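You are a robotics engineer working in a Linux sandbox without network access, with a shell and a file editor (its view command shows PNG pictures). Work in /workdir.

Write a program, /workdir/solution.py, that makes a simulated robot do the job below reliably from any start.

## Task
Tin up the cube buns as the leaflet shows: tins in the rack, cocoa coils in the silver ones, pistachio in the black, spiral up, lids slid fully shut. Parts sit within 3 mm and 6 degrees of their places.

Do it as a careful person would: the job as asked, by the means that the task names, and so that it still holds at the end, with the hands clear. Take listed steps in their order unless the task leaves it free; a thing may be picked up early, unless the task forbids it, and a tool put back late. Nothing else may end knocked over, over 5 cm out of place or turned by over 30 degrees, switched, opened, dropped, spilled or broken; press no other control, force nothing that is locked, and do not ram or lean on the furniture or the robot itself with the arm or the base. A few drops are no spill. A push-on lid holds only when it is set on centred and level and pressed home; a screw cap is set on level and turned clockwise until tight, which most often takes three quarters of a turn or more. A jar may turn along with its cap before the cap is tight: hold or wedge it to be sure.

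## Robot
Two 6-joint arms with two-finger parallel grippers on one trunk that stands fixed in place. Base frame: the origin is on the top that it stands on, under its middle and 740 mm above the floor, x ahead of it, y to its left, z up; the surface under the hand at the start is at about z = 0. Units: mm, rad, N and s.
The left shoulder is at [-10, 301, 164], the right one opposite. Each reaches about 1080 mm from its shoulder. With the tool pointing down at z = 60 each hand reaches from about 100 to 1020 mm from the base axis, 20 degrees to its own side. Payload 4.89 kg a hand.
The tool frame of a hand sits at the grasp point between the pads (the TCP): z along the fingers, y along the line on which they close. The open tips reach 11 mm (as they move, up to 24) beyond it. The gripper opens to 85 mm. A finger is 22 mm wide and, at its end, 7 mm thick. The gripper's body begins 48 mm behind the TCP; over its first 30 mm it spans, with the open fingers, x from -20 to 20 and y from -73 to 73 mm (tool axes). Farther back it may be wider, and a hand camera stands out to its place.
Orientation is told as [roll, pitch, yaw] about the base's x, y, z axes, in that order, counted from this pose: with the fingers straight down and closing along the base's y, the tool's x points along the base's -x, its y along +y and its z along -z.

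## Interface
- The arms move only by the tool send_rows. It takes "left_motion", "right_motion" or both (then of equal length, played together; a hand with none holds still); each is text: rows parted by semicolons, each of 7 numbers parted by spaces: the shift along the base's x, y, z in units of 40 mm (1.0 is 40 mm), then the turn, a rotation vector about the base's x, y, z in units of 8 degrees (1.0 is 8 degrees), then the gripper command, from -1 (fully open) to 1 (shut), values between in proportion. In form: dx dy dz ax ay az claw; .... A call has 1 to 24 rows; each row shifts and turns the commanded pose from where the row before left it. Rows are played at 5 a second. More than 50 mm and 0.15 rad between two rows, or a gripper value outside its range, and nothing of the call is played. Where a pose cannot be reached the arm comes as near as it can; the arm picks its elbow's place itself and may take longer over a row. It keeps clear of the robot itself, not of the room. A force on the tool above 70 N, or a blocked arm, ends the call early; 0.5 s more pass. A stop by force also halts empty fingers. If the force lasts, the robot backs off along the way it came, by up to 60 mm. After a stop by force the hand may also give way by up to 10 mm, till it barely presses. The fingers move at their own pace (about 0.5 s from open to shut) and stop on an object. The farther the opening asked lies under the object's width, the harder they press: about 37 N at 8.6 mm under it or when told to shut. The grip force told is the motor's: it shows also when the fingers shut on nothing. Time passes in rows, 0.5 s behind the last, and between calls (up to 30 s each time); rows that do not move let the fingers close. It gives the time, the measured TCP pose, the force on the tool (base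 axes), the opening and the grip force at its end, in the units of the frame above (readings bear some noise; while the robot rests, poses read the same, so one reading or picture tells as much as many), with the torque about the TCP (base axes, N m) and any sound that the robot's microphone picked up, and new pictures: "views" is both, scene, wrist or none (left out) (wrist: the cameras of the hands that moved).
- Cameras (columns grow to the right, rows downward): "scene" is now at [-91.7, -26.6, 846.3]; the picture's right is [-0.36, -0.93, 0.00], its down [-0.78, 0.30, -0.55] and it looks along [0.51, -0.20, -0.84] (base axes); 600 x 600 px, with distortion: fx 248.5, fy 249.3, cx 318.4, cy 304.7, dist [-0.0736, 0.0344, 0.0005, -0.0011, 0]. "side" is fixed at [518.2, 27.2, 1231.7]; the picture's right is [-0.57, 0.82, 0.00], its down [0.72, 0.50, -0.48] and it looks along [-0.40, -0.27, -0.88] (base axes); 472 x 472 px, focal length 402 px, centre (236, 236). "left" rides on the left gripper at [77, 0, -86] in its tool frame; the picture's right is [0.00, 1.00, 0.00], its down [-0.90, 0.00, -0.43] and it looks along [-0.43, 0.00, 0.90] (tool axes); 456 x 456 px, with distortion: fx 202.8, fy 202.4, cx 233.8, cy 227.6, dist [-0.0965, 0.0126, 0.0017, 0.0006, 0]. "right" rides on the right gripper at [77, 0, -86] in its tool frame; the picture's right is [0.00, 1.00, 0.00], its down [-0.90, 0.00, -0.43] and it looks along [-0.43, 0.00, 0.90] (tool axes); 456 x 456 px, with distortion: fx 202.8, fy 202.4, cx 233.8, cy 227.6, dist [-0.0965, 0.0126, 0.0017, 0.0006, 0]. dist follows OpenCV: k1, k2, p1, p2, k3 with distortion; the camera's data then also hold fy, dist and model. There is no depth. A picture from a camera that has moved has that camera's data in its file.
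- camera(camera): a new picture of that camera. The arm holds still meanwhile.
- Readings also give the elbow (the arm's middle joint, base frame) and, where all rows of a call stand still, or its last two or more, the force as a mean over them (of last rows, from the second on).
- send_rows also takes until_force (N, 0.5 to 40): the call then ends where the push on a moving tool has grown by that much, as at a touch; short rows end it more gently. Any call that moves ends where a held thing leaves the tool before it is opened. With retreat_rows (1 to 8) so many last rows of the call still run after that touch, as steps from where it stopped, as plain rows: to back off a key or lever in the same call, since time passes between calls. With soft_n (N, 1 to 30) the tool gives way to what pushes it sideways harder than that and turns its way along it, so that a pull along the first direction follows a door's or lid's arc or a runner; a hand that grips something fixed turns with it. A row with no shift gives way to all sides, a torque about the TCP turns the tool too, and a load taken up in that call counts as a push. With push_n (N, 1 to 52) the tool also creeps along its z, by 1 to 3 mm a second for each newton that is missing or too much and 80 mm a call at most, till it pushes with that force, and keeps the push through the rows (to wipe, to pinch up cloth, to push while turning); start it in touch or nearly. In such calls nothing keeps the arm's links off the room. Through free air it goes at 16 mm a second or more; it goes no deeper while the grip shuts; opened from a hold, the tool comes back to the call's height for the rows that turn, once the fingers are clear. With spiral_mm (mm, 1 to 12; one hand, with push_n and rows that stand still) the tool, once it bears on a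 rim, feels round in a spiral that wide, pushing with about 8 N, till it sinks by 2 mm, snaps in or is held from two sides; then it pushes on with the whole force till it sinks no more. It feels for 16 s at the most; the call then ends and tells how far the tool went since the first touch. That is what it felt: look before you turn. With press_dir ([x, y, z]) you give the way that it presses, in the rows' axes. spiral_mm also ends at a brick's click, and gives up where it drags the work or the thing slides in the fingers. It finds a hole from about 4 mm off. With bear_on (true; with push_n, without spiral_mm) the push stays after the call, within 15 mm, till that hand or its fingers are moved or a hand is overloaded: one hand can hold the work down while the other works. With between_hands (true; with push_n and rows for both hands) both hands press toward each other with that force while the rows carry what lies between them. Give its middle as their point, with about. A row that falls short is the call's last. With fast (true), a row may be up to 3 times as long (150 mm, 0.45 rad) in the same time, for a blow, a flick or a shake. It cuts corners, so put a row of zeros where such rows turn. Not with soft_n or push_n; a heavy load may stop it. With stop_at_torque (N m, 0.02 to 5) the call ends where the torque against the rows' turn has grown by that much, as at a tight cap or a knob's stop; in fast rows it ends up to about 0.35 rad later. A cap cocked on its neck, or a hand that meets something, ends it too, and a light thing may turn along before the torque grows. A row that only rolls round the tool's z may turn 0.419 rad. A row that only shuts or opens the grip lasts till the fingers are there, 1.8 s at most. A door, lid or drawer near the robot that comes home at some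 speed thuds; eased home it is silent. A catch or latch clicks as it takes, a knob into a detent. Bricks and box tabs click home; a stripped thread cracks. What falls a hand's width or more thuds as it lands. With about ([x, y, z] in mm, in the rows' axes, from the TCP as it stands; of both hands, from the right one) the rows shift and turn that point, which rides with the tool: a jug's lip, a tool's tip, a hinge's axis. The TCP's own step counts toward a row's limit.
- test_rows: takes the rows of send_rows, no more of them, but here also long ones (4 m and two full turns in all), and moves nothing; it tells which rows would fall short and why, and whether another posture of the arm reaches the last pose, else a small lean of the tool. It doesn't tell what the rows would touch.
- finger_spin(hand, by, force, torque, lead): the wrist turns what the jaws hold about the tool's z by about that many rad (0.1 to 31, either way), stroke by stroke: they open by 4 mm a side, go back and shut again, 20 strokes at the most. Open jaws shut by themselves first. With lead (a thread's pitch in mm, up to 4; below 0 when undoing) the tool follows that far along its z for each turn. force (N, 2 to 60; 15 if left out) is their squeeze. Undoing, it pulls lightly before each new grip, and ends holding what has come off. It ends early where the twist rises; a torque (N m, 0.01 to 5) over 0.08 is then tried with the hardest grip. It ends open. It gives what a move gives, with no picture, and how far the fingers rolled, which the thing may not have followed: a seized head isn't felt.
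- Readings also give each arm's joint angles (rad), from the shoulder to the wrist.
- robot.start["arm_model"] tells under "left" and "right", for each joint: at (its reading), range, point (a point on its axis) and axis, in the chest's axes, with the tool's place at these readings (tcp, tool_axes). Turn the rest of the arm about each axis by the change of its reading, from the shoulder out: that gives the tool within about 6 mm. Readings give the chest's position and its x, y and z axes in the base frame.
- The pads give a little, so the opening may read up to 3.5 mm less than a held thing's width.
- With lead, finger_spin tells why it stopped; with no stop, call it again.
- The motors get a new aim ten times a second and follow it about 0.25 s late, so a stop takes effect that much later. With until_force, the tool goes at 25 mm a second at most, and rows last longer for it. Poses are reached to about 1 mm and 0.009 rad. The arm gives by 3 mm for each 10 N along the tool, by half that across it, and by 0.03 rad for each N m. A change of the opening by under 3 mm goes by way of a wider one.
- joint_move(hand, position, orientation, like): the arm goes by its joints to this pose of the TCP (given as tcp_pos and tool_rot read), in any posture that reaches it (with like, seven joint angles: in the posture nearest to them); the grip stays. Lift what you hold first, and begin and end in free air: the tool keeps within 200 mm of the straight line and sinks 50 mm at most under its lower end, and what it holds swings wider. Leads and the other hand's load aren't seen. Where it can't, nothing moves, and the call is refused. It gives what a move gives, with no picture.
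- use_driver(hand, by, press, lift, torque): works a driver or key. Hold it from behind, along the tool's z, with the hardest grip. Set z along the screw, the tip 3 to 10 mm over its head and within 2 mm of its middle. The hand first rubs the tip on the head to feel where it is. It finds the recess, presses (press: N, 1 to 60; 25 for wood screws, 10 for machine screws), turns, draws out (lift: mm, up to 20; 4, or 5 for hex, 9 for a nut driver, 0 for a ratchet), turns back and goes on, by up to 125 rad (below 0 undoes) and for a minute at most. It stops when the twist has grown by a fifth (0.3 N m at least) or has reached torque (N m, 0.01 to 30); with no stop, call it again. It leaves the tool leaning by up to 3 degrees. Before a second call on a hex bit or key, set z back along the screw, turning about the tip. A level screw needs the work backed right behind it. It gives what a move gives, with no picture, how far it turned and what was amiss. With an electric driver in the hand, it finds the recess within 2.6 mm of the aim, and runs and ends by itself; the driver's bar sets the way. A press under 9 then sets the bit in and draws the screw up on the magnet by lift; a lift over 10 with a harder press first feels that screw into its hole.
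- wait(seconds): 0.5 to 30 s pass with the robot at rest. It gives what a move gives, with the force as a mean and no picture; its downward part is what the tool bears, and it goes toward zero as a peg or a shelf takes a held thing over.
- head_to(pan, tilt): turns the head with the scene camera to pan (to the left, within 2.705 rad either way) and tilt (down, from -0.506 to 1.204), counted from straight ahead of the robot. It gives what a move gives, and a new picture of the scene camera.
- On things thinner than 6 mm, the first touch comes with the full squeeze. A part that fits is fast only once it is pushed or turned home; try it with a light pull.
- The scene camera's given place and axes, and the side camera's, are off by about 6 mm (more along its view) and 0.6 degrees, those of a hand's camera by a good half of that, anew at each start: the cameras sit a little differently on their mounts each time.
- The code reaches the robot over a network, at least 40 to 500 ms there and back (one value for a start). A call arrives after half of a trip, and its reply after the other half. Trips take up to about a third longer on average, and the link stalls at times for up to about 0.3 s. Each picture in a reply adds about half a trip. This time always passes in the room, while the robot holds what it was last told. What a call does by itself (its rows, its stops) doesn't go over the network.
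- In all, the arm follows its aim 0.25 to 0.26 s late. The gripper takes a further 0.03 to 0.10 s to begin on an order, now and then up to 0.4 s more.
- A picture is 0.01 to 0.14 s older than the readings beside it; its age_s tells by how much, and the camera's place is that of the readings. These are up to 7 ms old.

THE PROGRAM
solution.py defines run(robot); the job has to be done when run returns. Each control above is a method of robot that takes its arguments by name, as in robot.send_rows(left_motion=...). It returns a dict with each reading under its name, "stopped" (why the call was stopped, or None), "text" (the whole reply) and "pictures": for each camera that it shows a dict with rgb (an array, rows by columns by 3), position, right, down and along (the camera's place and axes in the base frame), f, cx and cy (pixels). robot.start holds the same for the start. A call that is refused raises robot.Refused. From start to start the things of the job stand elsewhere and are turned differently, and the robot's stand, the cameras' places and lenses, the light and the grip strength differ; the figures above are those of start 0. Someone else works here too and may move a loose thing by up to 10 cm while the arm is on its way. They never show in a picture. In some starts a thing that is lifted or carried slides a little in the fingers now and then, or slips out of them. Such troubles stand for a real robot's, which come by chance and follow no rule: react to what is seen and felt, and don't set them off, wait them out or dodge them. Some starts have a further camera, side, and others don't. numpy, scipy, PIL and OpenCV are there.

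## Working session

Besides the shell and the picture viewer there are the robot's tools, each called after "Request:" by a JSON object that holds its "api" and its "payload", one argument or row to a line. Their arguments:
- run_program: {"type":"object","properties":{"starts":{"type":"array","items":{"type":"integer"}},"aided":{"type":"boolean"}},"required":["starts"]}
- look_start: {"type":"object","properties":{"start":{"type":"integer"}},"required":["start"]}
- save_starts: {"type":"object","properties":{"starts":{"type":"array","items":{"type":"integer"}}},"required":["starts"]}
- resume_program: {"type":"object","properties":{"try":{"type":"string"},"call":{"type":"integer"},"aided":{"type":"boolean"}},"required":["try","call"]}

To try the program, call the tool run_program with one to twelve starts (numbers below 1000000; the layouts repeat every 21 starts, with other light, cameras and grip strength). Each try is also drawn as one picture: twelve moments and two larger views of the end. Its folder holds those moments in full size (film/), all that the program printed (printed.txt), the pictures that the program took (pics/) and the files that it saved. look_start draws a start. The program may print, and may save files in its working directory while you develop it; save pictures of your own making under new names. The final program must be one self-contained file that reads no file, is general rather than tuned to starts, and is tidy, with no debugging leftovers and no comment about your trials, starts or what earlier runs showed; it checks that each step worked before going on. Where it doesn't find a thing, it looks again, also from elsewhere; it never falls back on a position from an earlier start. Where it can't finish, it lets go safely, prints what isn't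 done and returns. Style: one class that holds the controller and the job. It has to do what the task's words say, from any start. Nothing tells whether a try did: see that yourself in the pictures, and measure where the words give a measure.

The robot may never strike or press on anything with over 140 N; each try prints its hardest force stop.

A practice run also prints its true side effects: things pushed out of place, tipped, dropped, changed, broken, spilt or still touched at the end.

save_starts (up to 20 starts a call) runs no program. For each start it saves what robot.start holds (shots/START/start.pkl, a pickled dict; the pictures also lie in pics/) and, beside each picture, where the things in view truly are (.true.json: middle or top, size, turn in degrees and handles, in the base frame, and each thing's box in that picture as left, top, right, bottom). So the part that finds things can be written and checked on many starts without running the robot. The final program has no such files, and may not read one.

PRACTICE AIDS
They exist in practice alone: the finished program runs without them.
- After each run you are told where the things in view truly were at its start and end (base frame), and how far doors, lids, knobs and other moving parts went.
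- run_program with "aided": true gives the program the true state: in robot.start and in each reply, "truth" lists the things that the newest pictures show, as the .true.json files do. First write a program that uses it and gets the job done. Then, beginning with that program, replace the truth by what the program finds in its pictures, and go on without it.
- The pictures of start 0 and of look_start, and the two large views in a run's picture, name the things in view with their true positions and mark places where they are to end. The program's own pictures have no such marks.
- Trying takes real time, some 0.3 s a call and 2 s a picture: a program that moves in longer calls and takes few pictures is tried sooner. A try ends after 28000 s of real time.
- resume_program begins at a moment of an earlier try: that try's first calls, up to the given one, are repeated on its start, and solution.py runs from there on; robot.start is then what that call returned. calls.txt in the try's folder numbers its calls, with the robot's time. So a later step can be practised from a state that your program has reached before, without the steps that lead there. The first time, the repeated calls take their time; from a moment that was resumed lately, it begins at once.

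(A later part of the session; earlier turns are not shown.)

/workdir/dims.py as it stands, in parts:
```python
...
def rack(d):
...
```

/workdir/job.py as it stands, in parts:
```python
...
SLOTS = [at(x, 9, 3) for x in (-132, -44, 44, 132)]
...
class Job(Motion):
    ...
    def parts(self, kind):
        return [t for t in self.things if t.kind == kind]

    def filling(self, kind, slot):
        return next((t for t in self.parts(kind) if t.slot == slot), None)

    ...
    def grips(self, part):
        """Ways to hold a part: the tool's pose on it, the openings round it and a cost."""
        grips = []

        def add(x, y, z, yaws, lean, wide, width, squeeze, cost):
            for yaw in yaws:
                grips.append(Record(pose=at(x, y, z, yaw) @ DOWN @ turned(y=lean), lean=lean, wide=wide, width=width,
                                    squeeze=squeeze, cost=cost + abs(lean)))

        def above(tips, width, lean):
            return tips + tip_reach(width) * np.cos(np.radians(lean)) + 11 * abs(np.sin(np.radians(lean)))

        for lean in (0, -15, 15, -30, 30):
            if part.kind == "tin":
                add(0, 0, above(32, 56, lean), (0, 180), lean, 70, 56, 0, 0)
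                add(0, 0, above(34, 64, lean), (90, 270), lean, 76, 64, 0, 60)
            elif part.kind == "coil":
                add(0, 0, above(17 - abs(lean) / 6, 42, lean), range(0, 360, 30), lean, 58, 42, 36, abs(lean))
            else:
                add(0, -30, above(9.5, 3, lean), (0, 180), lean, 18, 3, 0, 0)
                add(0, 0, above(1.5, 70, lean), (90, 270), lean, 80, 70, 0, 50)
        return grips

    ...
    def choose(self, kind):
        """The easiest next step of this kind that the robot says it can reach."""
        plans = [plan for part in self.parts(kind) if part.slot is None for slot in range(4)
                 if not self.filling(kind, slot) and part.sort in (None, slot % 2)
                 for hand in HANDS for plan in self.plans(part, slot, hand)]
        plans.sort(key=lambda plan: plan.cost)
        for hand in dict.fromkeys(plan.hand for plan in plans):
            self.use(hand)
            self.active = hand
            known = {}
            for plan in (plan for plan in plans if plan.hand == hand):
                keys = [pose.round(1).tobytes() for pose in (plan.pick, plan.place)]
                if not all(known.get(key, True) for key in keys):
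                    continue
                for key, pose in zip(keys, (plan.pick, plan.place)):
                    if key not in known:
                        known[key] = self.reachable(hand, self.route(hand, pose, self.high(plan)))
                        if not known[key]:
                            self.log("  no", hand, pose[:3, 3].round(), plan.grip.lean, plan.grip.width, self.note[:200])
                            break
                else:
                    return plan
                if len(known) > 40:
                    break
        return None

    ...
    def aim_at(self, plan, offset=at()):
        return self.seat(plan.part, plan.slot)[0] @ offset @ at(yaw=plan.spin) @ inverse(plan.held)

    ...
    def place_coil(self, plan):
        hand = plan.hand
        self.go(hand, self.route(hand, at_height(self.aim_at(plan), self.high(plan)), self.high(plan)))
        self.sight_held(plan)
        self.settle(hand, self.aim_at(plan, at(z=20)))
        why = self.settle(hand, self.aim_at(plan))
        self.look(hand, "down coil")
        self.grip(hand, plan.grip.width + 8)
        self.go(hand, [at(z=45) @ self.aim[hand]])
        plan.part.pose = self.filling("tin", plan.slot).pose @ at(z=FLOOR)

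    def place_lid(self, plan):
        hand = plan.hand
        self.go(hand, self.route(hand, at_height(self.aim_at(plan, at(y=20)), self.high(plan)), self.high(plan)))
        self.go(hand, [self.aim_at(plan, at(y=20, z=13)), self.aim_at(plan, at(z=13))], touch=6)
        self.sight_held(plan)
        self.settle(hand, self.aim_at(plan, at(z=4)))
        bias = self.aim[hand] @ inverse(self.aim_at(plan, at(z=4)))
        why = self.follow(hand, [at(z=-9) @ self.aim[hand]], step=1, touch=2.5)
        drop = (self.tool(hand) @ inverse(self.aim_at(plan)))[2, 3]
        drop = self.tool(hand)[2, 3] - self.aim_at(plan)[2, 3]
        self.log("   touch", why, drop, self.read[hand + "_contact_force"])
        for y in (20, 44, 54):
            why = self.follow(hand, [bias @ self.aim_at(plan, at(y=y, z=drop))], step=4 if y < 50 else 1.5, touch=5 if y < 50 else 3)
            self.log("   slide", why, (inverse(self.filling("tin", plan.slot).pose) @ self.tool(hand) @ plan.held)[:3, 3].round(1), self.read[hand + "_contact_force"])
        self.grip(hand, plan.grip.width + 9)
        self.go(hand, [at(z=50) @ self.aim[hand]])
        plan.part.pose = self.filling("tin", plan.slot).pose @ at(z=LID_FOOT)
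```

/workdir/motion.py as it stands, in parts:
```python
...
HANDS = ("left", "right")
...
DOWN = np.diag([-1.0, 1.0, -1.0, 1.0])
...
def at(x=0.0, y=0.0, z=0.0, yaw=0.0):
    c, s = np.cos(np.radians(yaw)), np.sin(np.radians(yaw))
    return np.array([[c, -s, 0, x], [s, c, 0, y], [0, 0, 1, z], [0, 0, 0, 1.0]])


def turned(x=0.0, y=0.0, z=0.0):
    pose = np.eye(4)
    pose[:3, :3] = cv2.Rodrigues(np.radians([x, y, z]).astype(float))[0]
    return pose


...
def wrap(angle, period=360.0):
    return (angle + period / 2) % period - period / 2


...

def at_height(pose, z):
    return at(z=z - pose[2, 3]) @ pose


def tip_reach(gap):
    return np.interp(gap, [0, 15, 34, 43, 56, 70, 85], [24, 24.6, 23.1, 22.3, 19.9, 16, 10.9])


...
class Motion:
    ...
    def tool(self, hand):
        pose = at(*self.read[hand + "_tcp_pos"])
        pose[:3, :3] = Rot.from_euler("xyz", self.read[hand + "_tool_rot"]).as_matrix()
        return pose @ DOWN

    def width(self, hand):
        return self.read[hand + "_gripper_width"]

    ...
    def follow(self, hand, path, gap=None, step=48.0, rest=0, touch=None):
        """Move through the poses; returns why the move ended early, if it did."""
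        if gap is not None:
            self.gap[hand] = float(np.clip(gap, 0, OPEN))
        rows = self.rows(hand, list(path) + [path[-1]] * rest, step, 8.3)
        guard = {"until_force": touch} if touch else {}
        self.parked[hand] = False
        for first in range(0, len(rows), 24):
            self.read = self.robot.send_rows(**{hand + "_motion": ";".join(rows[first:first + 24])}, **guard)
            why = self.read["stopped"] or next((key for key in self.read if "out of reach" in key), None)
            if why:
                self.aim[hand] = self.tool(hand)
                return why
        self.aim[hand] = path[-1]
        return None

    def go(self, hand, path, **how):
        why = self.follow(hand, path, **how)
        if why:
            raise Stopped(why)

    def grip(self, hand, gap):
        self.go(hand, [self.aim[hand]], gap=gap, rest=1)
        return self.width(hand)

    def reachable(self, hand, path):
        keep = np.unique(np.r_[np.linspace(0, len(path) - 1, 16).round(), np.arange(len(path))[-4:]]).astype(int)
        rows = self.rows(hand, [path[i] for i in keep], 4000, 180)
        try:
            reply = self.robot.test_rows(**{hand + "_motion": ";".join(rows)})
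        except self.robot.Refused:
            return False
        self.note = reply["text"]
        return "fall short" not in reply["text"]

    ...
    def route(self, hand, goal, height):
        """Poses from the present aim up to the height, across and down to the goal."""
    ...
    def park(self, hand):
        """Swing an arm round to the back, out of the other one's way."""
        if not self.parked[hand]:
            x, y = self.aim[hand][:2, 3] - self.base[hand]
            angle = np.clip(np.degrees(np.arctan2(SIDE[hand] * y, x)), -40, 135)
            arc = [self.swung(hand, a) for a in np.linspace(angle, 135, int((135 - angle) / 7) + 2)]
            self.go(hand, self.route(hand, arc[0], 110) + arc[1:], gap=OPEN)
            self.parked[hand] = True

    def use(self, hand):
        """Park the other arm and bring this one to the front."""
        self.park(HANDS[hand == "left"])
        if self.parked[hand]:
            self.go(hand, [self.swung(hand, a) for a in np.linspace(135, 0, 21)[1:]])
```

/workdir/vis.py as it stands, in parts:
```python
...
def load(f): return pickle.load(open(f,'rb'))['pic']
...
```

```bash
cd /workdir; for s in 1 8 11; do echo == $s; grep -E "PLAN|RESULT|held |STOP|NOW|MOVED|touch|slide" runs/011_start$s/log.txt | sed 's/stopped in row \([0-9]*\) ([a-z]* hand): the force on the tool changed by as much as was asked; the commanded pose now lies on the row.s line, as far along as the tool got/F\1/' | cut -c1-130; done; grep " no " runs/011_start11/log.txt | cut -c1-150 | tail -32
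```

```text
== 1
120 PLAN tin [131. 154.   0.] 0 right lean 0 w 56 cost 14
131 STOP F2 time: 130.9
134 NOW {'name': 'cube tin', 'centre': [56.0, 180.0, 28.0], 'size': [64.0, 56.0, 56.0], 'yaw': 92.0, 'tilt': 0, 'foot_top_z': [0.0
134 PLAN tin [ 56. 180.   0.] 0 right lean 0 w 56 cost 14
151    held [0.9 0.1 1.2] tilt 0 yaw -0.3 w 56.3
160    touch F1 [260.7 182.7   3.9] [0.0, -0.2, 0.5]
164 RESULT tin [0. 0. 0.] 0 90.0 rack [252.  50.]
164 PLAN tin [394. 263.   0.] 2 right lean 0 w 56 cost 20
182    held [ 0.5 -0.2  1.4] tilt 0 yaw 0.1 w 56.2
190    touch F1 [261.1   6.    2.8] [0.1, 1.1, 1.0]
195 RESULT tin [0. 0. 0.] 0 -90.0 rack [252.  50.]
195 PLAN tin [425. 360.   0.] 1 right lean 0 w 56 cost 23
214    held [-0.3 -0.2  0.7] tilt 0 yaw -0.1 w 56.0
222    touch F1 [260.9  94.2   3.2] [-0.1, -0.1, 0.9]
226 RESULT tin [0. 0. 0.] 0 90.0 rack [252.  50.]
226 PLAN tin [286. 429.   0.] 3 right lean 0 w 56 cost 29
243    held [-0.5 -0.7 -1.1] tilt 0 yaw 0.3 w 56.0
252    touch F1 [260.8 -82.5   2.3] [0.6, -0.1, -0.2]
255 RESULT tin [0. 0. 0.] 0 -90.0 rack [252.  50.]
255 PLAN coil [461. -14.   0.] 1 right lean 0 w 42 cost 1
282    held [-0.1 -0.4  1. ] tilt 0 yaw 5.2 w 42.4
294 RESULT coil [0.  0.  4.3] 0 157.0 rack [252.  50.]
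296 PLAN coil [394.   10.    8.3] 3 right lean 0 w 42 cost 6
314    held [-1.4  0.6  0.3] tilt 0 yaw 0.1 w 42.2
326 RESULT coil [1.  1.  4.3] 0 24.0 rack [252.  50.]
329 PLAN coil [375.  -58.    8.3] 0 right lean 0 w 42 cost 6
348    held [-1.3 -0.1  1.1] tilt 0 yaw -0.1 w 42.1
359 RESULT coil [0.  0.  4.3] 0 115.0 rack [252.  50.]
361 PLAN coil [431.  119.    4.3] 2 right lean 0 w 42 cost 7
376    held [-1.1 -0.5 -1.3] tilt 14 yaw 0.3 w 42.8
387 RESULT coil [ 4.  -2.   4.3] 0 -23.0 rack [252.  50.]
388 PLAN lid [ 473. -284.    0.] 0 right lean 0 w 3 cost 2
411    held [1.1 0.  0.8] tilt 0 yaw -0.0 w 2.8
418    touch F8 -0.4200000000000017 [0.8, 0.4, 1.5]
419    slide None [  1.3 -30.4  51.8] [-0.3, 2.7, 0.0]
421    slide None [ 1.2 -6.6 51.2] [-0.3, 0.9, -0.2]
423    slide F5 [ 1.2 -2.  51.2] [1.3, 0.8, -0.8]
428 RESULT lid [ 1.  -2.  51.3] 0 -90.0 rack [252.  50.]
429 PLAN lid [128. -60.   0.] 3 right lean 0 w 3 cost 12
454    held [-1.1  0.1  4. ] tilt 0 yaw -0.1 w 2.6
461    touch F9 -1.5457272004646256 [-0.7, -0.8, 0.6]
463    slide None [ -0.6 -29.5  50.5] [0.8, -0.4, 0.5]
465    slide None [-0.4 -6.4 50.8] [0.0, 0.6, 0.4]
467    slide F5 [-0.5 -0.9 50.8] [0.5, -0.6, -0.4]
471 RESULT lid [ 0.  -2.  51.3] 0 -90.0 rack [252.  50.]
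489 PLAN lid [ 272. -328.    0.] 2 left lean 0 w 3 cost 13
509    held [ 1.  -0.3 -1. ] tilt 0 yaw 0.1 w 3.0
516    touch F8 -0.8200000000000074 [0.7, -0.3, 0.3]
518    slide None [ -1.3 -27.   50.2] [0.3, -1.2, 0.2]
520    slide None [-1.1 -3.2 50.6] [-0.7, -1.3, 0.2]
522    slide F6 [-1.1  2.2 50.7] [-1.2, -0.8, -0.6]
526 RESULT lid [-1.   1.  51.3] 0 -90.0 rack [252.  50.]
528 PLAN lid [ 141. -235.    0.] 1 left lean 0 w 3 cost 12
544 STOP stopped in row 1 (left hand): the held thing left the tool; the commanded pose is now the measured one time: 544.1
stopped in row 1 (left hand): the held thing left the tool; the commanded pose is now the measured one
547 NOW {'name': 'sliding lid', 'centre': [147.0, -239.0, 13.0], 'size': [70.0, 63.0, 25.0], 'yaw': 44.0, 'tilt': 0, 'foot_top_z':
547 PLAN lid [ 147. -239.    0.] 1 left lean 0 w 3 cost 12
574    held [-0.2 -0.1 -0. ] tilt 0 yaw -0.2 w 2.6
581    touch F8 -1.0200000000000102 [-0.2, -0.3, -0.4]
584    slide None [ -0.1 -28.   50.2] [0.8, 0.2, 0.0]
586    slide None [-0.7 -4.3 50.4] [-0.2, -0.7, -0.6]
588    slide F7 [-0.4  1.9 50.5] [-1.0, 0.0, 0.5]
592 RESULT lid [ 0.   1.  51.3] 0 -90.0 rack [252.  50.]
== 8
100 PLAN tin [200. -90.   0.] 1 left lean 0 w 56 cost 27
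114 STOP stopped in row 3 (left hand): the held thing left the tool; the commanded pose is now the measured one time: 113.7
stopped in row 3 (left hand): the held thing left the tool; the commanded pose is now the measured one
116 NOW {'name': 'cube tin', 'centre': [198.0, -90.0, 28.0], 'size': [64.0, 56.0, 56.0], 'yaw': 56.0, 'tilt': 0, 'foot_top_z': [0.
116 PLAN tin [198. -90.   0.] 1 left lean 0 w 56 cost 15
128    held [ 1.  -0.4 -0.4] tilt 0 yaw 0.3 w 56.0
136    touch F1 [ 235.6 -328.4    3.2] [0.6, -0.6, -1.2]
139 RESULT tin [-0.4 -0.1  0. ] 0 95.0 rack [ 231. -373.]
139 PLAN tin [  91. -229.    0.] 0 left lean 0 w 56 cost 16
152 STOP stopped in row 3 (left hand): the held thing left the tool; the commanded pose is now the measured one time: 152.0
stopped in row 3 (left hand): the held thing left the tool; the commanded pose is now the measured one
155 NOW {'name': 'cube tin', 'centre': [92.0, -236.0, 28.0], 'size': [64.0, 56.0, 56.0], 'yaw': 9.0, 'tilt': 0, 'foot_top_z': [0.0
155 PLAN tin [  92. -236.    0.] 0 left lean 0 w 56 cost 16
168    held [-0.4 -0.   0.9] tilt 0 yaw -0.0 w 55.9
175    touch F1 [ 228.7 -240.8    3.9] [0.5, 0.1, -1.9]
178 RESULT tin [0.3 0.5 0. ] 0 -85.0 rack [ 231. -373.]
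178 PLAN tin [463.  10.   0.] 2 left lean 0 w 56 cost 21
191    held [ 0.8  0.5 -0.5] tilt 0 yaw 0.1 w 56.2
197    touch F1 [ 243.6 -416.8    3.5] [-0.7, -0.7, -1.2]
201 RESULT tin [-0.   0.2  0. ] 0 -85.0 rack [ 231. -373.]
216 PLAN tin [120.  47.   0.] 3 right lean 30 w 56 cost 99
231    held [-1.   0.4  0.4] tilt 0 yaw -0.1 w 55.7
237    touch F1 [ 251.6 -503.4   26. ] [0.4, 0.3, -1.7]
241 RESULT tin [ 0.1 -2.5  0. ] 0 -85.0 rack [ 231. -373.]
257 PLAN coil [ 344. -104.    0.] 0 left lean 0 w 42 cost 13
270    held [ 0.2 -0.1  1.2] tilt 0 yaw 0.2 w 42.4
278 RESULT coil [-0.9  1.1  4.3] 0 -175.0 rack [ 231. -373.]
280 PLAN coil [ 357.  -284.     8.3] 2 left lean 0 w 42 cost 12
292    held [0.3 0.8 4. ] tilt 0 yaw 0.2 w 42.1
303 RESULT coil [3.1 0.7 4.3] 0 -56.0 rack [ 231. -373.]
319 PLAN coil [ 420. -554.    0.] 3 right lean 0 w 42 cost 42
332    held [ 0.2  0.3 -0.2] tilt 0 yaw 0.6 w 41.9
343 RESULT coil [1.3 2.9 4.3] 0 13.0 rack [ 231. -373.]
344 PLAN coil [ 426.  -433.     5.3] 1 right lean 0 w 42 cost 45
358    held [-0.2 -0.7  1.2] tilt 19 yaw -0.4 w 42.4
368 RESULT coil [ 0.9 -1.1  4.3] 0 127.0 rack [ 231. -373.]
370 PLAN lid [ 350. -718.    0.] 0 right lean 15 w 3 cost 31
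391    held [ 0.7 -0.1  0.4] tilt 0 yaw -0.2 w 2.8
397    touch F7 -0.24514042622004695 [-0.3, 0.3, 1.3]
398    slide None [  0.8 -29.5  52.8] [0.4, -0.3, -0.3]
400    slide None [ 1.  -5.  52.6] [0.3, 0.6, -0.1]
402    slide F7 [ 1.   1.5 52.4] [0.0, 0.5, 0.2]
406 RESULT lid [ 0.1  1.  51.3] 0 -85.0 rack [ 231. -373.]
407 PLAN lid [ 332. -610.    0.] 3 right lean 30 w 70 cost 94
430    held [-1.7  0.2  3.1] tilt 0 yaw -0.2 w 69.7
436    touch F7 -1.3998098490233701 [0.2, -0.6, 0.0]
438    slide None [  0.3 -29.1  50.6] [-0.2, -0.9, 0.2]
440    slide None [-0.9 -5.1 50.7] [-0.2, -1.3, -0.5]
441    slide F4 [-0.7 -1.  50.6] [1.0, -0.1, 0.1]
444 RESULT lid [-1.3 -2.9 51.3] 0 -85.0 rack [ 231. -373.]
445 PLAN lid [ 145. -643.    0.] 1 right lean 30 w 70 cost 99
464 STOP stopped in row 14 (right hand): the held thing left the tool; the commanded pose is now the measured one time: 463.9
stopped in row 14 (right hand): the held thing left the tool; the commanded pose is now the measured one
467 NOW {'name': 'sliding lid', 'centre': [267.0, -649.0, 32.0], 'size': [70.0, 63.0, 25.0], 'yaw': 126.0, 'tilt': 90, 'foot_top_z
467 PLAN lid [ 468. -660.    0.] 1 right lean 30 w 70 cost 99
481 STOP stopped in row 4 (right hand): the held thing left the tool; the commanded pose is now the measured one time: 480.6
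stopped in row 4 (right hand): the held thing left the tool; the commanded pose is now the measured one
483 NOW {'name': 'sliding lid', 'centre': [469.0, -658.0, 13.0], 'size': [70.0, 63.0, 25.0], 'yaw': -103.0, 'tilt': 0, 'foot_top_z
483 PLAN lid [ 469. -658.    0.] 1 right lean 30 w 70 cost 99
499    held [-1.   0.5 -1.6] tilt 0 yaw 0.2 w 69.7
505    touch None 2.6014984459319948 [-0.1, 0.2, -0.4]
507    slide None [  1.  -28.8  60.7] [-0.8, -0.1, -0.2]
509    slide None [ 0.4 -5.8 61. ] [0.2, 0.0, -0.3]
511    slide None [ 0.6  4.9 59.5] [1.3, 0.3, -0.3]
514 RESULT lid [-0.5  6.1 55.3] 0 -83.0 rack [ 231. -373.]
515 NO PLAN
== 11
128 PLAN tin [ 72. 287.   0.] 0 right lean 0 w 56 cost 14
137 STOP right hand out of reach, approached as far as the arm can time: 137.3
141 NOW {'name': 'cube tin', 'centre': [72.0, 287.0, 28.0], 'size': [64.0, 56.0, 56.0], 'yaw': -112.0, 'tilt': 0, 'foot_top_z': [0
141 PLAN tin [ 72. 287.   0.] 0 right lean 0 w 56 cost 14
157    held [-6.6 -0.9 -0.1] tilt 0 yaw -0.1 w 56.0
166    touch F1 [261.7 182.5   2.3] [-0.5, -0.1, -1.1]
170 RESULT tin [1.1 0.3 0. ] 0 -89.0 rack [255.  50.]
170 PLAN tin [139. 165.   0.] 1 right lean 0 w 56 cost 16
188    held [ 0.1 -0.5 -2.1] tilt 0 yaw -0.3 w 56.0
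197    touch F1 [262.8  93.6   3.6] [1.2, -0.3, -0.2]
201 RESULT tin [ 1.1 -0.3  0. ] 0 -89.0 rack [255.  50.]
201 PLAN tin [330. 332.   0.] 2 right lean 0 w 56 cost 16
220    held [ 0.2 -0.7  0.2] tilt 0 yaw -0.1 w 55.8
228    touch F1 [264.9   7.2   3.2] [-0.8, -0.6, -0.5]
232 RESULT tin [-0.8  0.2  0. ] 0 91.0 rack [255.  50.]
250 NO PLAN
232   no right [184. 477.  54.] -15 56 right hand would fall short: row 13, 14 (row 13: the arm would meet the other arm; short by 38.0 mm and 0.052 r
232   no right [184. 477.  54.] 15 56 right hand would fall short: row 14, 15, 16, 17 (row 14: the arm would meet the other arm; short by 17.0 mm and 
232   no right [184. 477.  55.] -30 56 right hand would fall short: row 13, 14 (row 13: the arm would meet the other arm; short by 24.0 mm and 0.035 r
232   no right [184. 477.  55.] 30 56 right hand would fall short: row 15, 16, 17 (row 15: the arm would meet the other arm; short by 8.0 mm and 0.035
250   no left [184. 477.  54.] -15 56 left hand would fall short: row 13, 14, 15 (row 13: the arm would meet the robot's body; short by 13.0 mm and 0.
250   no left [184. 477.  54.] 15 56 left hand would fall short: row 10, 11, 12 (row 10: the arm would meet the robot's body; short by 17.0 mm and 0.0
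250   no left [184. 477.  55.] 30 56 left hand would fall short: row 11, 12 (row 11: the arm would meet the robot's body; short by 23.0 mm and 0.087 r
250   no left [184. 477.  55.] -30 56 left hand would fall short: row 14, 15 (row 14: the arm would meet the robot's body; short by 24.0 mm and 0.157 
250   no left [184. 477.  55.] 30 64 left hand would fall short: row 7 (row 7: the arm would meet the robot's body; short by 20.0 mm and 0.035 rad; an
250   no left [184. 477.  55.] -30 64 left hand would fall short: row 14, 15, 16, 17 (row 14: the arm would meet the robot's body; short by 13.0 mm an
250   no left [184. 477.  54.] -15 64 left hand would fall short: row 13, 14, 15, 16, 17 (row 13: the arm would meet the robot's body; short by 14.0 m
```

```bash
cd /workdir; grep -A24 "137 STOP" runs/011_start11/log.txt | grep -E "STOP|right|reach" | cut -c1-250; echo; grep -A12 "^483 PLAN" runs/011_start8/log.txt | cut -c1-200
cp solution.py aided.py
cat > solution.py <<'E'
import sys; sys.path.insert(0,'/workdir')
from job import *
def run(robot):
    m=Job(robot); m.log=lambda *a:None; h='left'; f=open('log.txt','w')
    m.go(h,[at_height(m.aim[h],350)]); m.use(h)
    c=min((t for t in robot.start['truth'] if 'coil' in t['name'] and t['centre'][2]==14),key=lambda t:np.hypot(t['centre'][0]-300,t['centre'][1]-100))
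    home=np.array(c['centre'][:2]); p=home
    def where():
        r=robot.camera(camera=h)
        return min((t for t in r['truth'] if 'coil' in t['name']),key=lambda t:np.linalg.norm(t['centre'][:2]-home))
    m.go(h,m.route(h,at(*p,110)@DOWN,110),gap=58)
    for rep in range(6):
        for name in 'ABCDE':
            yaw=(rep*25-60)
            try:
                m.go(h,[at(*p,70,yaw)@DOWN],gap=58,step=15); m.go(h,[at(*p,39.5,yaw)@DOWN],step=10)
                w=m.grip(h,36); g=m.read[h+'_grip_force']
                m.go(h,[at(*home,73.5,yaw)@DOWN],step=12)
                t0=where(); g2=None
                if name=='A': m.grip(h,50)
                if name=='B': m.grip(h,41); g2=m.read[h+'_grip_force'],m.width(h); m.grip(h,50)
                if name=='C': m.grip(h,40); g2=m.read[h+'_grip_force'],m.width(h); m.grip(h,43.5)
                if name=='D':
                    m.read=robot.send_rows(left_motion=';'.join(f'0 0 0 0 0 0 {1-2*x/85:.4f}' for x in np.linspace(36.5,45,18))); m.gap[h]=45
                if name=='E': m.grip(h,43); g2=m.read[h+'_grip_force'],m.width(h)
                t=where(); d=(at(yaw=-yaw)[:2,:2]@(np.array(t['centre'][:2])-t0['centre'][:2])).round(1)
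                print(name,d,round(np.hypot(*d),1),t['tilt'],t['centre'][2],'relyaw',wrap(t0['yaw']-yaw),t0['centre'][2],w,g,g2,file=f,flush=True)
            except Stopped as e:
                print('slip',e,file=f); m.grip(h,58); t=where()
            p=np.array(t['centre'][:2])
            if t['tilt']>20: return
E
```

```text
137 STOP right hand out of reach, approached as far as the arm can time: 137.3
right_tcp_pos: [74.3, 289.8, 76.5]
right_tool_rot: [0.0, 0.0, 1.187]
right_contact_force: [0.4, 0.3, 0.6]
right_moment: [-0.03, 0.01, -0.01]
right_gripper_width: 70.3
right_grip_force: 0.1
right_joint angles: [1.361, 0.637, 0.0, 1.433, 2.068, 1.571, 0.173]
right_elbow: [104.2, -169.2, 506.8]
right hand out of reach, approached as far as the arm can: row 2 (row 2: the arm would meet the other arm; short by 24.0 mm and 0.0 rad)
right joints allow a turn about the tool's z of: [0.0, 0.0]
141 PLAN tin [ 72. 287.   0.] 0 right lean 0 w 56 cost 14

483 PLAN lid [ 469. -658.    0.] 1 right lean 30 w 70 cost 99
492    width 69.7 28.1 [0.5, 0.7, 0.5]
499    held [-1.   0.5 -1.6] tilt 0 yaw 0.2 w 69.7
500    settle [-1.7 -0.9 -1. ] [ 0.1  -0.01  0.24] None
501    settle [0.7 0.4 0.6] [ 0.   -0.02 -0.21] None
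502    settle [-0.4 -0.2 -0.3] [ 0.1  -0.01 -0.27] None
505    touch None 2.6014984459319948 [-0.1, 0.2, -0.4]
507    slide None [  1.  -28.8  60.7] [-0.8, -0.1, -0.2]
509    slide None [ 0.4 -5.8 61. ] [0.2, 0.0, -0.3]
511    slide None [ 0.6  4.9 59.5] [1.3, 0.3, -0.3]
514 RESULT lid [-0.5  6.1 55.3] 0 -83.0 rack [ 231. -373.]
515 NO PLAN
```

Request:
{"api": "run_program", "payload": {
  "starts": [21,3,16],
  "aided": true
}}

```text
start 21: the program ran to its end; ended at 246 s after 223 calls; force stops 0; side effects: none; picture: runs/012_start21/film.png
truly, at the start (base frame, mm): tin rack middle [260.0, -34.0, 15.0], turned -89.0 degrees; cube tin middle [255.0, 247.0, 28.0], turned 37.0 degrees; cocoa dough coil middle [292.0, -258.0, 14.0], turned -11.0 degrees; sliding lid middle [115.0, -301.0, 13.0], turned -171.0 degrees; cube tin middle [139.0, 164.0, 28.0], turned 101.0 degrees; pistachio dough coil middle [440.0, -49.0, 14.0], turned -109.0 degrees; sliding lid middle [198.0, -641.0, 13.0], turned -59.0 degrees; cube tin middle [489.0, 193.0, 28.0], turned -101.0 degrees; cocoa dough coil middle [360.0, 122.0, 14.0], turned -55.0 degrees; sliding lid middle [342.0, -553.0, 13.0], turned -138.0 degrees; cube tin middle [94.0, -135.0, 28.0], turned 167.0 degrees; pistachio dough coil middle [467.0, 75.0, 14.0], turned -133.0 degrees; sliding lid middle [248.0, -395.0, 13.0], turned 153.0 degrees; leaflet middle [626.0, -123.0, 133.0], turned -88.0 degrees; pastry board middle [376.0, -150.0, 4.0], turned -90.0 degrees
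truly, at the end (base frame, mm): tin rack middle [260.0, -34.0, 15.0], turned -89.0 degrees; cube tin middle [255.0, 247.0, 28.0], turned 37.0 degrees; cocoa dough coil middle [292.0, -258.0, 14.0], turned -11.0 degrees; sliding lid middle [115.0, -301.0, 13.0], turned -171.0 degrees; cube tin middle [139.0, 164.0, 28.0], turned 101.0 degrees; pistachio dough coil middle [440.0, -49.0, 14.0], turned -109.0 degrees; sliding lid middle [198.0, -641.0, 13.0], turned -59.0 degrees; cube tin middle [489.0, 193.0, 28.0], turned -101.0 degrees; cocoa dough coil middle [361.0, 121.0, 14.0], turned -36.0 degrees; sliding lid middle [342.0, -553.0, 13.0], turned -138.0 degrees; cube tin middle [94.0, -135.0, 28.0], turned 167.0 degrees; pistachio dough coil middle [467.0, 75.0, 14.0], turned -133.0 degrees; sliding lid middle [248.0, -395.0, 13.0], turned 153.0 degrees; drying board middle [406.0, 365.0, 10.0], turned -90.0 degrees; docker handle middle [264.0, 376.0, 12.0], turned -87.0 degrees; pastry board middle [376.0, -150.0, 4.0], turned -90.0 degrees

start 3: the program ran to its end; ended at 66 s after 40 calls; force stops 0; side effects: none; picture: runs/012_start3/film.png
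truly, at the start (base frame, mm): tin rack middle [259.0, 68.0, 15.0], turned -89.0 degrees; cube tin middle [114.0, 266.0, 28.0], turned 53.0 degrees; cocoa dough coil middle [131.0, 45.0, 14.0], turned -117.0 degrees; sliding lid middle [109.0, -49.0, 13.0], turned -175.0 degrees; cube tin middle [291.0, 438.0, 28.0], turned -46.0 degrees; pistachio dough coil middle [411.0, 158.0, 22.0], turned -156.0 degrees; sliding lid middle [198.0, -209.0, 13.0], turned -4.0 degrees; cube tin middle [465.0, 373.0, 28.0], turned -35.0 degrees; cocoa dough coil middle [116.0, 124.0, 14.0], turned -158.0 degrees; sliding lid middle [479.0, -260.0, 13.0], turned -77.0 degrees; cube tin middle [349.0, 320.0, 28.0], turned -121.0 degrees; pistachio dough coil middle [398.0, 35.0, 22.0], turned -173.0 degrees; sliding lid middle [340.0, -222.0, 13.0], turned 80.0 degrees; leaflet middle [585.0, 54.0, 133.0], turned -80.0 degrees; pastry board middle [376.0, 50.0, 4.0], turned -90.0 degrees; brownie pack middle [146.0, -685.0, 9.0], turned -4.0 degrees
truly, at the end (base frame, mm): tin rack middle [259.0, 68.0, 15.0], turned -89.0 degrees; cube tin middle [114.0, 266.0, 28.0], turned 53.0 degrees; cocoa dough coil middle [67.0, 27.0, 14.0], turned -30.0 degrees; sliding lid middle [109.0, -49.0, 13.0], turned -175.0 degrees; cube tin middle [291.0, 438.0, 28.0], turned -46.0 degrees; pistachio dough coil middle [411.0, 158.0, 22.0], turned -156.0 degrees; sliding lid middle [198.0, -209.0, 13.0], turned -4.0 degrees; cube tin middle [465.0, 373.0, 28.0], turned -35.0 degrees; cocoa dough coil middle [116.0, 124.0, 14.0], turned -158.0 degrees; sliding lid middle [479.0, -260.0, 13.0], turned -77.0 degrees; cube tin middle [349.0, 320.0, 28.0], turned -121.0 degrees; pistachio dough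 coil middle [398.0, 35.0, 22.0], turned -173.0 degrees; sliding lid middle [340.0, -222.0, 13.0], turned 80.0 degrees; pastry board middle [376.0, 50.0, 4.0], turned -90.0 degrees; leaflet middle [585.0, 54.0, 133.0], turned -80.0 degrees

start 16: the program ran to its end; ended at 249 s after 226 calls; force stops 0; side effects: none; picture: runs/012_start16/film.png
truly, at the start (base frame, mm): tin rack middle [266.0, 43.0, 15.0], turned -88.0 degrees; cube tin middle [224.0, 304.0, 28.0], turned 147.0 degrees; cocoa dough coil middle [475.0, -36.0, 14.0], turned 21.0 degrees; sliding lid middle [212.0, -286.0, 13.0], turned 29.0 degrees; cube tin middle [452.0, 278.0, 28.0], turned 140.0 degrees; pistachio dough coil middle [440.0, -225.0, 14.0], turned -10.0 degrees; sliding lid middle [306.0, -412.0, 13.0], turned -101.0 degrees; cube tin middle [230.0, 420.0, 28.0], turned -166.0 degrees; cocoa dough coil middle [131.0, -18.0, 14.0], turned 158.0 degrees; sliding lid middle [529.0, -203.0, 13.0], turned 107.0 degrees; cube tin middle [361.0, 304.0, 28.0], turned -93.0 degrees; pistachio dough coil middle [131.0, 116.0, 14.0], turned -78.0 degrees; sliding lid middle [353.0, -244.0, 13.0], turned -105.0 degrees; leaflet middle [631.0, 92.0, 133.0], turned -90.0 degrees; pastry board middle [376.0, 50.0, 4.0], turned -90.0 degrees
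truly, at the end (base frame, mm): tin rack middle [266.0, 43.0, 15.0], turned -88.0 degrees; cube tin middle [224.0, 304.0, 28.0], turned 147.0 degrees; cocoa dough coil middle [475.0, -36.0, 14.0], turned 21.0 degrees; sliding lid middle [212.0, -286.0, 13.0], turned 29.0 degrees; cube tin middle [452.0, 278.0, 28.0], turned 140.0 degrees; pistachio dough coil middle [440.0, -225.0, 14.0], turned -10.0 degrees; sliding lid middle [306.0, -412.0, 13.0], turned -101.0 degrees; cube tin middle [230.0, 420.0, 28.0], turned -166.0 degrees; cocoa dough coil middle [131.0, -18.0, 14.0], turned 158.0 degrees; sliding lid middle [529.0, -203.0, 13.0], turned 107.0 degrees; cube tin middle [361.0, 304.0, 28.0], turned -93.0 degrees; pistachio dough coil middle [130.0, 116.0, 14.0], turned -58.0 degrees; sliding lid middle [353.0, -244.0, 13.0], turned -105.0 degrees; pastry board middle [376.0, 50.0, 4.0], turned -90.0 degrees
```

```bash
cd /workdir; for s in 21 3 16; do echo == $s; sort -s -k1,1 runs/012_start$s/log.txt | cut -c1-110; done
```

```text
== 21
A [0. 0.] 0.0 0 14.0 relyaw 5.0 48.0 42.2 20.9 None
A [0. 0.] 0.0 0 14.0 relyaw -11.0 48.0 41.7 20.9 None
A [0. 0.] 0.0 0 14.0 relyaw -33.0 14.0 42.1 21.0 None
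A [0.3 1. ] 1.0 0 14.0 relyaw -58.0 46.0 41.9 20.6 None
A [0. 0.] 0.0 0 14.0 relyaw -81.0 48.0 41.8 21.1 None
A [2.7 1.3] 3.0 0 14.0 relyaw -103.0 48.0 41.9 20.8 None
B [0. 0.] 0.0 0 14.0 relyaw 8.0 47.0 42.0 20.5 (0.1, 40.5)
B [0. 0.] 0.0 0 14.0 relyaw -12.0 48.0 41.6 20.7 (0.1, 41.3)
B [0. 0.] 0.0 0 14.0 relyaw -33.0 47.0 41.6 21.5 (0.1, 40.7)
B [0. 0.] 0.0 0 14.0 relyaw -54.0 49.0 42.1 20.6 (0.0, 40.8)
B [0. 0.] 0.0 0 14.0 relyaw -78.0 48.0 42.0 21.1 (0.1, 40.7)
B [-0.5 -1.3] 1.4 0 14.0 relyaw -100.0 48.0 41.9 20.5 (0.0, 40.5)
C [-1.1 -2. ] 2.3 0 14.0 relyaw -11.0 48.0 41.6 21.3 (4.1, 41.6)
C [0. 0.] 0.0 0 14.0 relyaw -34.0 48.0 41.6 21.1 (4.6, 41.6)
C [-0.3 -1. ] 1.0 0 14.0 relyaw -58.0 47.0 42.1 21.1 (4.8, 42.1)
C [-0.9  2.1] 2.3 0 14.0 relyaw -79.0 47.0 41.4 21.0 (4.4, 41.4)
C [-0.4  0.9] 1.0 0 14.0 relyaw -102.0 47.0 41.9 21.0 (4.1, 41.9)
D [0. 0.] 0.0 0 14.0 relyaw 13.0 49.0 42.0 20.2 None
D [0. 0.] 0.0 0 14.0 relyaw -12.0 49.0 42.2 20.7 None
D [0. 0.] 0.0 0 14.0 relyaw -34.0 48.0 41.9 21.0 None
D [0. 0.] 0.0 0 14.0 relyaw -56.0 47.0 41.5 20.9 None
D [0. 0.] 0.0 0 14.0 relyaw -78.0 48.0 41.4 20.5 None
D [0. 0.] 0.0 0 14.0 relyaw -101.0 47.0 42.1 21.0 None
E [-1.4 -0.4] 1.5 0 14.0 relyaw 9.0 47.0 41.9 20.8 (0.0, 43.0)
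E [ 0.6 -0.8] 1.0 0 14.0 relyaw -10.0 47.0 42.1 20.9 (0.1, 42.8)
E [0. 0.] 0.0 0 14.0 relyaw -34.0 48.0 41.3 20.2 (0.1, 42.7)
E [0.3 1. ] 1.0 0 14.0 relyaw -57.0 48.0 42.1 21.1 (0.0, 42.8)
E [0. 0.] 0.0 0 14.0 relyaw -80.0 47.0 42.3 20.8 (0.1, 42.7)
E [0. 0.] 0.0 0 14.0 relyaw -102.0 47.0 42.1 20.5 (0.0, 42.8)
slip stopped in row 3 (left hand): the held thing left the tool; the commanded pose is now the measured one
== 3
A [0.5 0.9] 1.0 0 14.0 relyaw -57.0 48.0 42.1 34.3 None
B [0. 0.] 0.0 0 14.0 relyaw -56.0 48.0 41.5 35.2 (0.0, 40.8)
C [ -3.9 -20.8] 21.2 0 14.0 relyaw -56.0 47.0 41.5 35.2 (7.5, 41.5)
D [0. 0.] 0.0 0 14.0 relyaw -57.0 48.0 41.8 35.4 None
E [-15.5 -64.9] 66.7 180 14.0 relyaw -55.0 48.0 41.6 33.6 (0.0, 43.4)
== 16
A [  0.7 -10.8] 10.8 0 14.0 relyaw -18.0 47.0 42.5 33.6 None
A [0. 0.] 0.0 0 14.0 relyaw -38.0 48.0 42.1 31.6 None
A [0. 0.] 0.0 0 14.0 relyaw -58.0 48.0 42.1 28.3 None
A [  1.9 -16. ] 16.1 0 14.0 relyaw -82.0 48.0 41.8 32.0 None
A [0. 0.] 0.0 0 14.0 relyaw -102.0 47.0 41.7 24.9 None
A [-0.3  5.4] 5.4 0 14.0 relyaw -126.0 48.0 42.0 28.1 None
B [0. 0.] 0.0 0 14.0 relyaw -16.0 48.0 42.4 31.5 (0.0, 41.3)
B [0. 0.] 0.0 0 14.0 relyaw -33.0 48.0 42.2 24.2 (0.1, 40.9)
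B [-1.3  1.8] 2.2 0 14.0 relyaw -56.0 46.0 41.7 24.8 (0.0, 40.9)
B [0. 0.] 0.0 0 14.0 relyaw -77.0 49.0 41.9 25.0 (0.0, 41.2)
B [0. 0.] 0.0 0 14.0 relyaw -101.0 47.0 41.6 24.3 (0.1, 40.8)
B [0.9 0.4] 1.0 0 14.0 relyaw -122.0 48.0 42.1 27.9 (0.2, 40.5)
C [0. 0.] 0.0 0 14.0 relyaw -10.0 49.0 42.0 27.6 (6.2, 42.0)
C [0. 0.] 0.0 0 14.0 relyaw -34.0 47.0 41.8 24.7 (6.5, 41.8)
C [0. 0.] 0.0 0 14.0 relyaw -56.0 47.0 41.9 24.6 (6.2, 41.9)
C [-0.6 -6.1] 6.1 0 14.0 relyaw -80.0 47.0 42.0 24.8 (6.5, 42.0)
C [0. 0.] 0.0 0 14.0 relyaw -101.0 48.0 41.6 24.0 (6.7, 41.6)
C [-0.4  0.9] 1.0 0 14.0 relyaw -125.0 47.0 42.0 24.1 (6.2, 42.0)
D [ 0.4 -1.4] 1.5 0 14.0 relyaw -12.0 48.0 42.1 24.1 None
D [-3.3 -2.3] 4.0 0 14.0 relyaw -32.0 48.0 41.9 27.8 None
D [0. 0.] 0.0 0 14.0 relyaw -56.0 46.0 41.7 24.3 None
D [0. 0.] 0.0 0 14.0 relyaw -76.0 48.0 41.9 25.0 None
D [0.9 5.8] 5.9 0 14.0 relyaw -101.0 48.0 41.6 24.7 None
D [-0.8  1.8] 2.0 0 14.0 relyaw -123.0 47.0 42.2 27.7 None
E [0.5 0.9] 1.0 0 14.0 relyaw -10.0 48.0 42.1 27.7 (0.0, 43.0)
E [0.5 2.8] 2.8 0 14.0 relyaw -33.0 46.0 41.5 24.6 (0.1, 42.9)
E [-3.9 -0.7] 4.0 0 14.0 relyaw -56.0 47.0 41.7 24.1 (0.1, 42.8)
E [0. 0.] 0.0 0 14.0 relyaw -81.0 48.0 42.1 30.4 (0.0, 42.8)
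E [0.9 5.8] 5.9 0 14.0 relyaw -101.0 47.0 41.6 24.5 (0.0, 42.7)
E [0. 0.] 0.0 0 14.0 relyaw -125.0 47.0 41.8 25.3 (0.0, 43.2)
```

```bash
cd /workdir; python - <<'E'
import re
s=open('motion.py').read()
s=s.replace('''        self.aim[hand] = path[-1]
        return None
''','''        off = self.tool(hand)[:3, 3] - path[-1][:3, 3]
        if np.linalg.norm(off) > 4.5:
            self.aim[hand] = self.tool(hand)
            return "the hand fell short"
        self.aim[hand] = between(path[-1], self.tool(hand), 0.25)
        return None
''')
s=s.replace('''def at_height(pose, z):''','''def between(start, end, share):
    spin = Rot.from_matrix(end[:3, :3] @ start[:3, :3].T).as_rotvec(degrees=True)
    pose = turned(*spin * share) @ start
    pose[:3, 3] = start[:3, 3] + share * (end[:3, 3] - start[:3, 3])
    return pose


def at_height(pose, z):''')
s=s.replace('''    def reachable(self, hand, path):
        keep = np.unique(np.r_[np.linspace(0, len(path) - 1, 16).round(), np.arange(len(path))[-4:]]).astype(int)
        rows = self.rows(hand, [path[i] for i in keep], 4000, 180)
''','''    def reachable(self, hand, path, margin=8.0):
        """Whether the robot can follow the poses, with some play round the last one."""
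        keep = np.unique(np.r_[np.linspace(0, len(path) - 1, 16).round(), np.arange(len(path))[-3:]]).astype(int)
        round_it = [at(x * margin, y * margin, -margin / 2) @ path[-1] for x, y in ((1, 0), (0, 1), (-1, 0), (0, -1))]
        rows = self.rows(hand, [path[i] for i in keep] + round_it, 4000, 180)
''')
s=s.replace('-40, 135)','-40, 146)').replace('(angle, 135, int((135 - angle)','(angle, 146, int((146 - angle)').replace('np.linspace(135, 0, 21)','np.linspace(146, 0, 22)')
open('motion.py','w').write(s)
s=open('job.py').read()
s=s.replace('''        for lean in (0, -15, 15, -30, 30):
            if part.kind == "tin":
                add(0, 0, above(32, 56, lean), (0, 180), lean, 70, 56, 0, 0)
                add(0, 0, above(34, 64, lean), (90, 270), lean, 76, 64, 0, 60)
''','''        for lean in (0, -15, 15, -30, 30, -45, 45):
            if part.kind == "tin":
                add(0, 0, above(32, 56, lean), (0, 180), lean, 70, 56, 0, 0)
                add(0, 0, above(34, 64, lean), (90, 270), lean, 76, 64, 0, 70)
                for wall in (-27, 27) if abs(lean) < 40 else ():
                    add(0, wall, above(36, 2, lean), (0, 180), lean, 16, 2, 0, 60)
''')
s=s.replace('''                grips.append(Record(pose=at(x, y, z, yaw) @ DOWN @ turned(y=lean), lean''','''                back = 0.6 * tip_reach(width) * np.sin(np.radians(lean))
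                grips.append(Record(pose=at(x, y, z, yaw) @ at(x=back) @ DOWN @ turned(y=lean), lean''')
s=s.replace("len(known) > 40","len(known) > 80")
s=s.replace('''        self.grip(hand, plan.grip.width + 8)
        self.go(hand, [at(z=45)''','''        for gap in (40.8, 41.5, 43):
            self.follow(hand, [self.aim[hand]], gap=gap, rest=3)
            self.log("   ease", gap, self.width(hand), self.read[hand + "_grip_force"], self.read["stopped"])
            if self.read[hand + "_grip_force"] < 0.6:
                break
            self.grip(hand, plan.grip.squeeze)
        self.grip(hand, plan.grip.width + 8)
        self.go(hand, [at(z=45)''')
s=s.replace('''        for y in (20, 44, 54):
            why = self.follow(hand, [bias @ self.aim_at(plan, at(y=y, z=drop))], step=4 if y < 50 else 1.5, touch=5 if y < 50 else 3)''','''        for y in (20, 44, 52.5):
            why = self.follow(hand, [bias @ self.aim_at(plan, at(y=y, z=drop + 0.3))], step=4 if y < 50 else 1.5, touch=6 if y < 50 else 9)''')
open('job.py','w').write(s)
E
python - <<'E'
import sys; sys.path.insert(0,'/workdir')
from job import *
print((at(0,0,50,0)@DOWN@turned(y=30))[:3,2])
E
cat > solution.py <<'E'
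import sys; sys.path.insert(0,'/workdir')
from aided import *
def run(robot):
    s=Dev(robot); s.f=open('log.txt','w'); fixed=list(s.things); out=open('plans.txt','w')
    for h in HANDS: s.go(h,[at_height(s.aim[h],350)])
    for h in HANDS: s.park(h)
    for n in range(21):
        T=json.load(open(f'/workdir/shots/{n}/pics/000_scene.true.json'))['things']+json.load(open(f'/workdir/shots/{(n+21)%40}/pics/000_scene.true.json'))['things']*(n==8)
        s.things=list(fixed); s.rack=Record(kind='rack',pose=tpose(T[0],'rack')); s.things.append(s.rack)
        for kind in('tin','coil','lid'):
            for i,t in enumerate([t for t in T if NAME[kind] in t['name']][:4]):
                s.things.append(Record(kind=kind,pose=tpose(t,kind),slot=None,sort=None if kind=='lid' else i%2))
        for kind in('leaflet','board'):
            c=[t for t in T if t['name']==NAME[kind]]
            if c: s.things.append(Record(kind=kind,pose=tpose(c[0],kind)))
            else: print('none',n,kind,file=out)
        s.log('LAYOUT',n); line=[]
        for kind in('tin','coil','lid'):
            for k in range(4):
                plan=s.choose(kind)
                if not plan:
                    part=[p for p in s.parts(kind) if p.slot is None][0]; slot=[j for j in range(4) if not s.filling(kind,j) and part.sort in(None,j%2)][0]
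                    line.append(f'[NO {kind} {part.pose[:2,3]} {slot}]')
                else:
                    part,slot=plan.part,plan.slot
                    line.append(f'{plan.hand[0]}{slot}:{plan.cost:.0f}'+(f'/{plan.grip.lean}' if plan.grip.lean else '')+(f'w{plan.grip.width}' if plan.grip.width in(2,64,70) else ''))
                part.slot=slot; part.pose=s.rack.pose@SLOTS[slot]@at(z={'tin':0,'coil':4,'lid':51}[kind])
            line.append('|')
        print(n,*line,file=out,flush=True)
E
```

```text
[-0.5        0.        -0.8660254]
```

Request:
{"api": "run_program", "payload": {
  "starts": [2],
  "aided": true
}}

```text
start 2: the program ran to its end; ended at 1358 s after 854 calls; force stops 0; side effects: none; picture: runs/013_start2/film.png
truly, at the start (base frame, mm): tin rack middle [254.0, -161.0, 15.0], turned -91.0 degrees; cube tin middle [267.0, 114.0, 28.0], turned -98.0 degrees; cocoa dough coil middle [90.0, -52.0, 14.0], turned 50.0 degrees; sliding lid middle [87.0, -286.0, 13.0], turned 118.0 degrees; cube tin middle [133.0, 235.0, 28.0], turned 120.0 degrees; pistachio dough coil middle [442.0, -123.0, 19.0], turned -54.0 degrees; sliding lid middle [270.0, -556.0, 13.0], turned -84.0 degrees; cube tin middle [502.0, 159.0, 28.0], turned -161.0 degrees; cocoa dough coil middle [414.0, -32.0, 22.0], turned 46.0 degrees; sliding lid middle [383.0, -497.0, 13.0], turned -147.0 degrees; cube tin middle [383.0, 71.0, 28.0], turned -138.0 degrees; pistachio dough coil middle [50.0, 109.0, 14.0], turned 126.0 degrees; sliding lid middle [185.0, -435.0, 13.0], turned -112.0 degrees; pastry board middle [393.0, -146.0, 4.0], turned -84.0 degrees; leaflet middle [599.0, -174.0, 133.0], turned -95.0 degrees
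truly, at the end (base frame, mm): tin rack middle [254.0, -161.0, 15.0], turned -91.0 degrees; cube tin middle [267.0, 114.0, 28.0], turned -98.0 degrees; cocoa dough coil middle [90.0, -52.0, 14.0], turned 50.0 degrees; sliding lid middle [87.0, -286.0, 13.0], turned 118.0 degrees; cube tin middle [133.0, 235.0, 28.0], turned 120.0 degrees; pistachio dough coil middle [442.0, -123.0, 19.0], turned -54.0 degrees; sliding lid middle [270.0, -556.0, 13.0], turned -84.0 degrees; cube tin middle [502.0, 159.0, 28.0], turned -161.0 degrees; cocoa dough coil middle [414.0, -32.0, 22.0], turned 46.0 degrees; sliding lid middle [383.0, -497.0, 13.0], turned -147.0 degrees; cube tin middle [383.0, 71.0, 28.0], turned -138.0 degrees; pistachio dough coil middle [50.0, 109.0, 14.0], turned 126.0 degrees; sliding lid middle [185.0, -435.0, 13.0], turned -112.0 degrees; leaflet middle [599.0, -174.0, 133.0], turned -95.0 degrees; pastry board middle [393.0, -146.0, 4.0], turned -84.0 degrees
```

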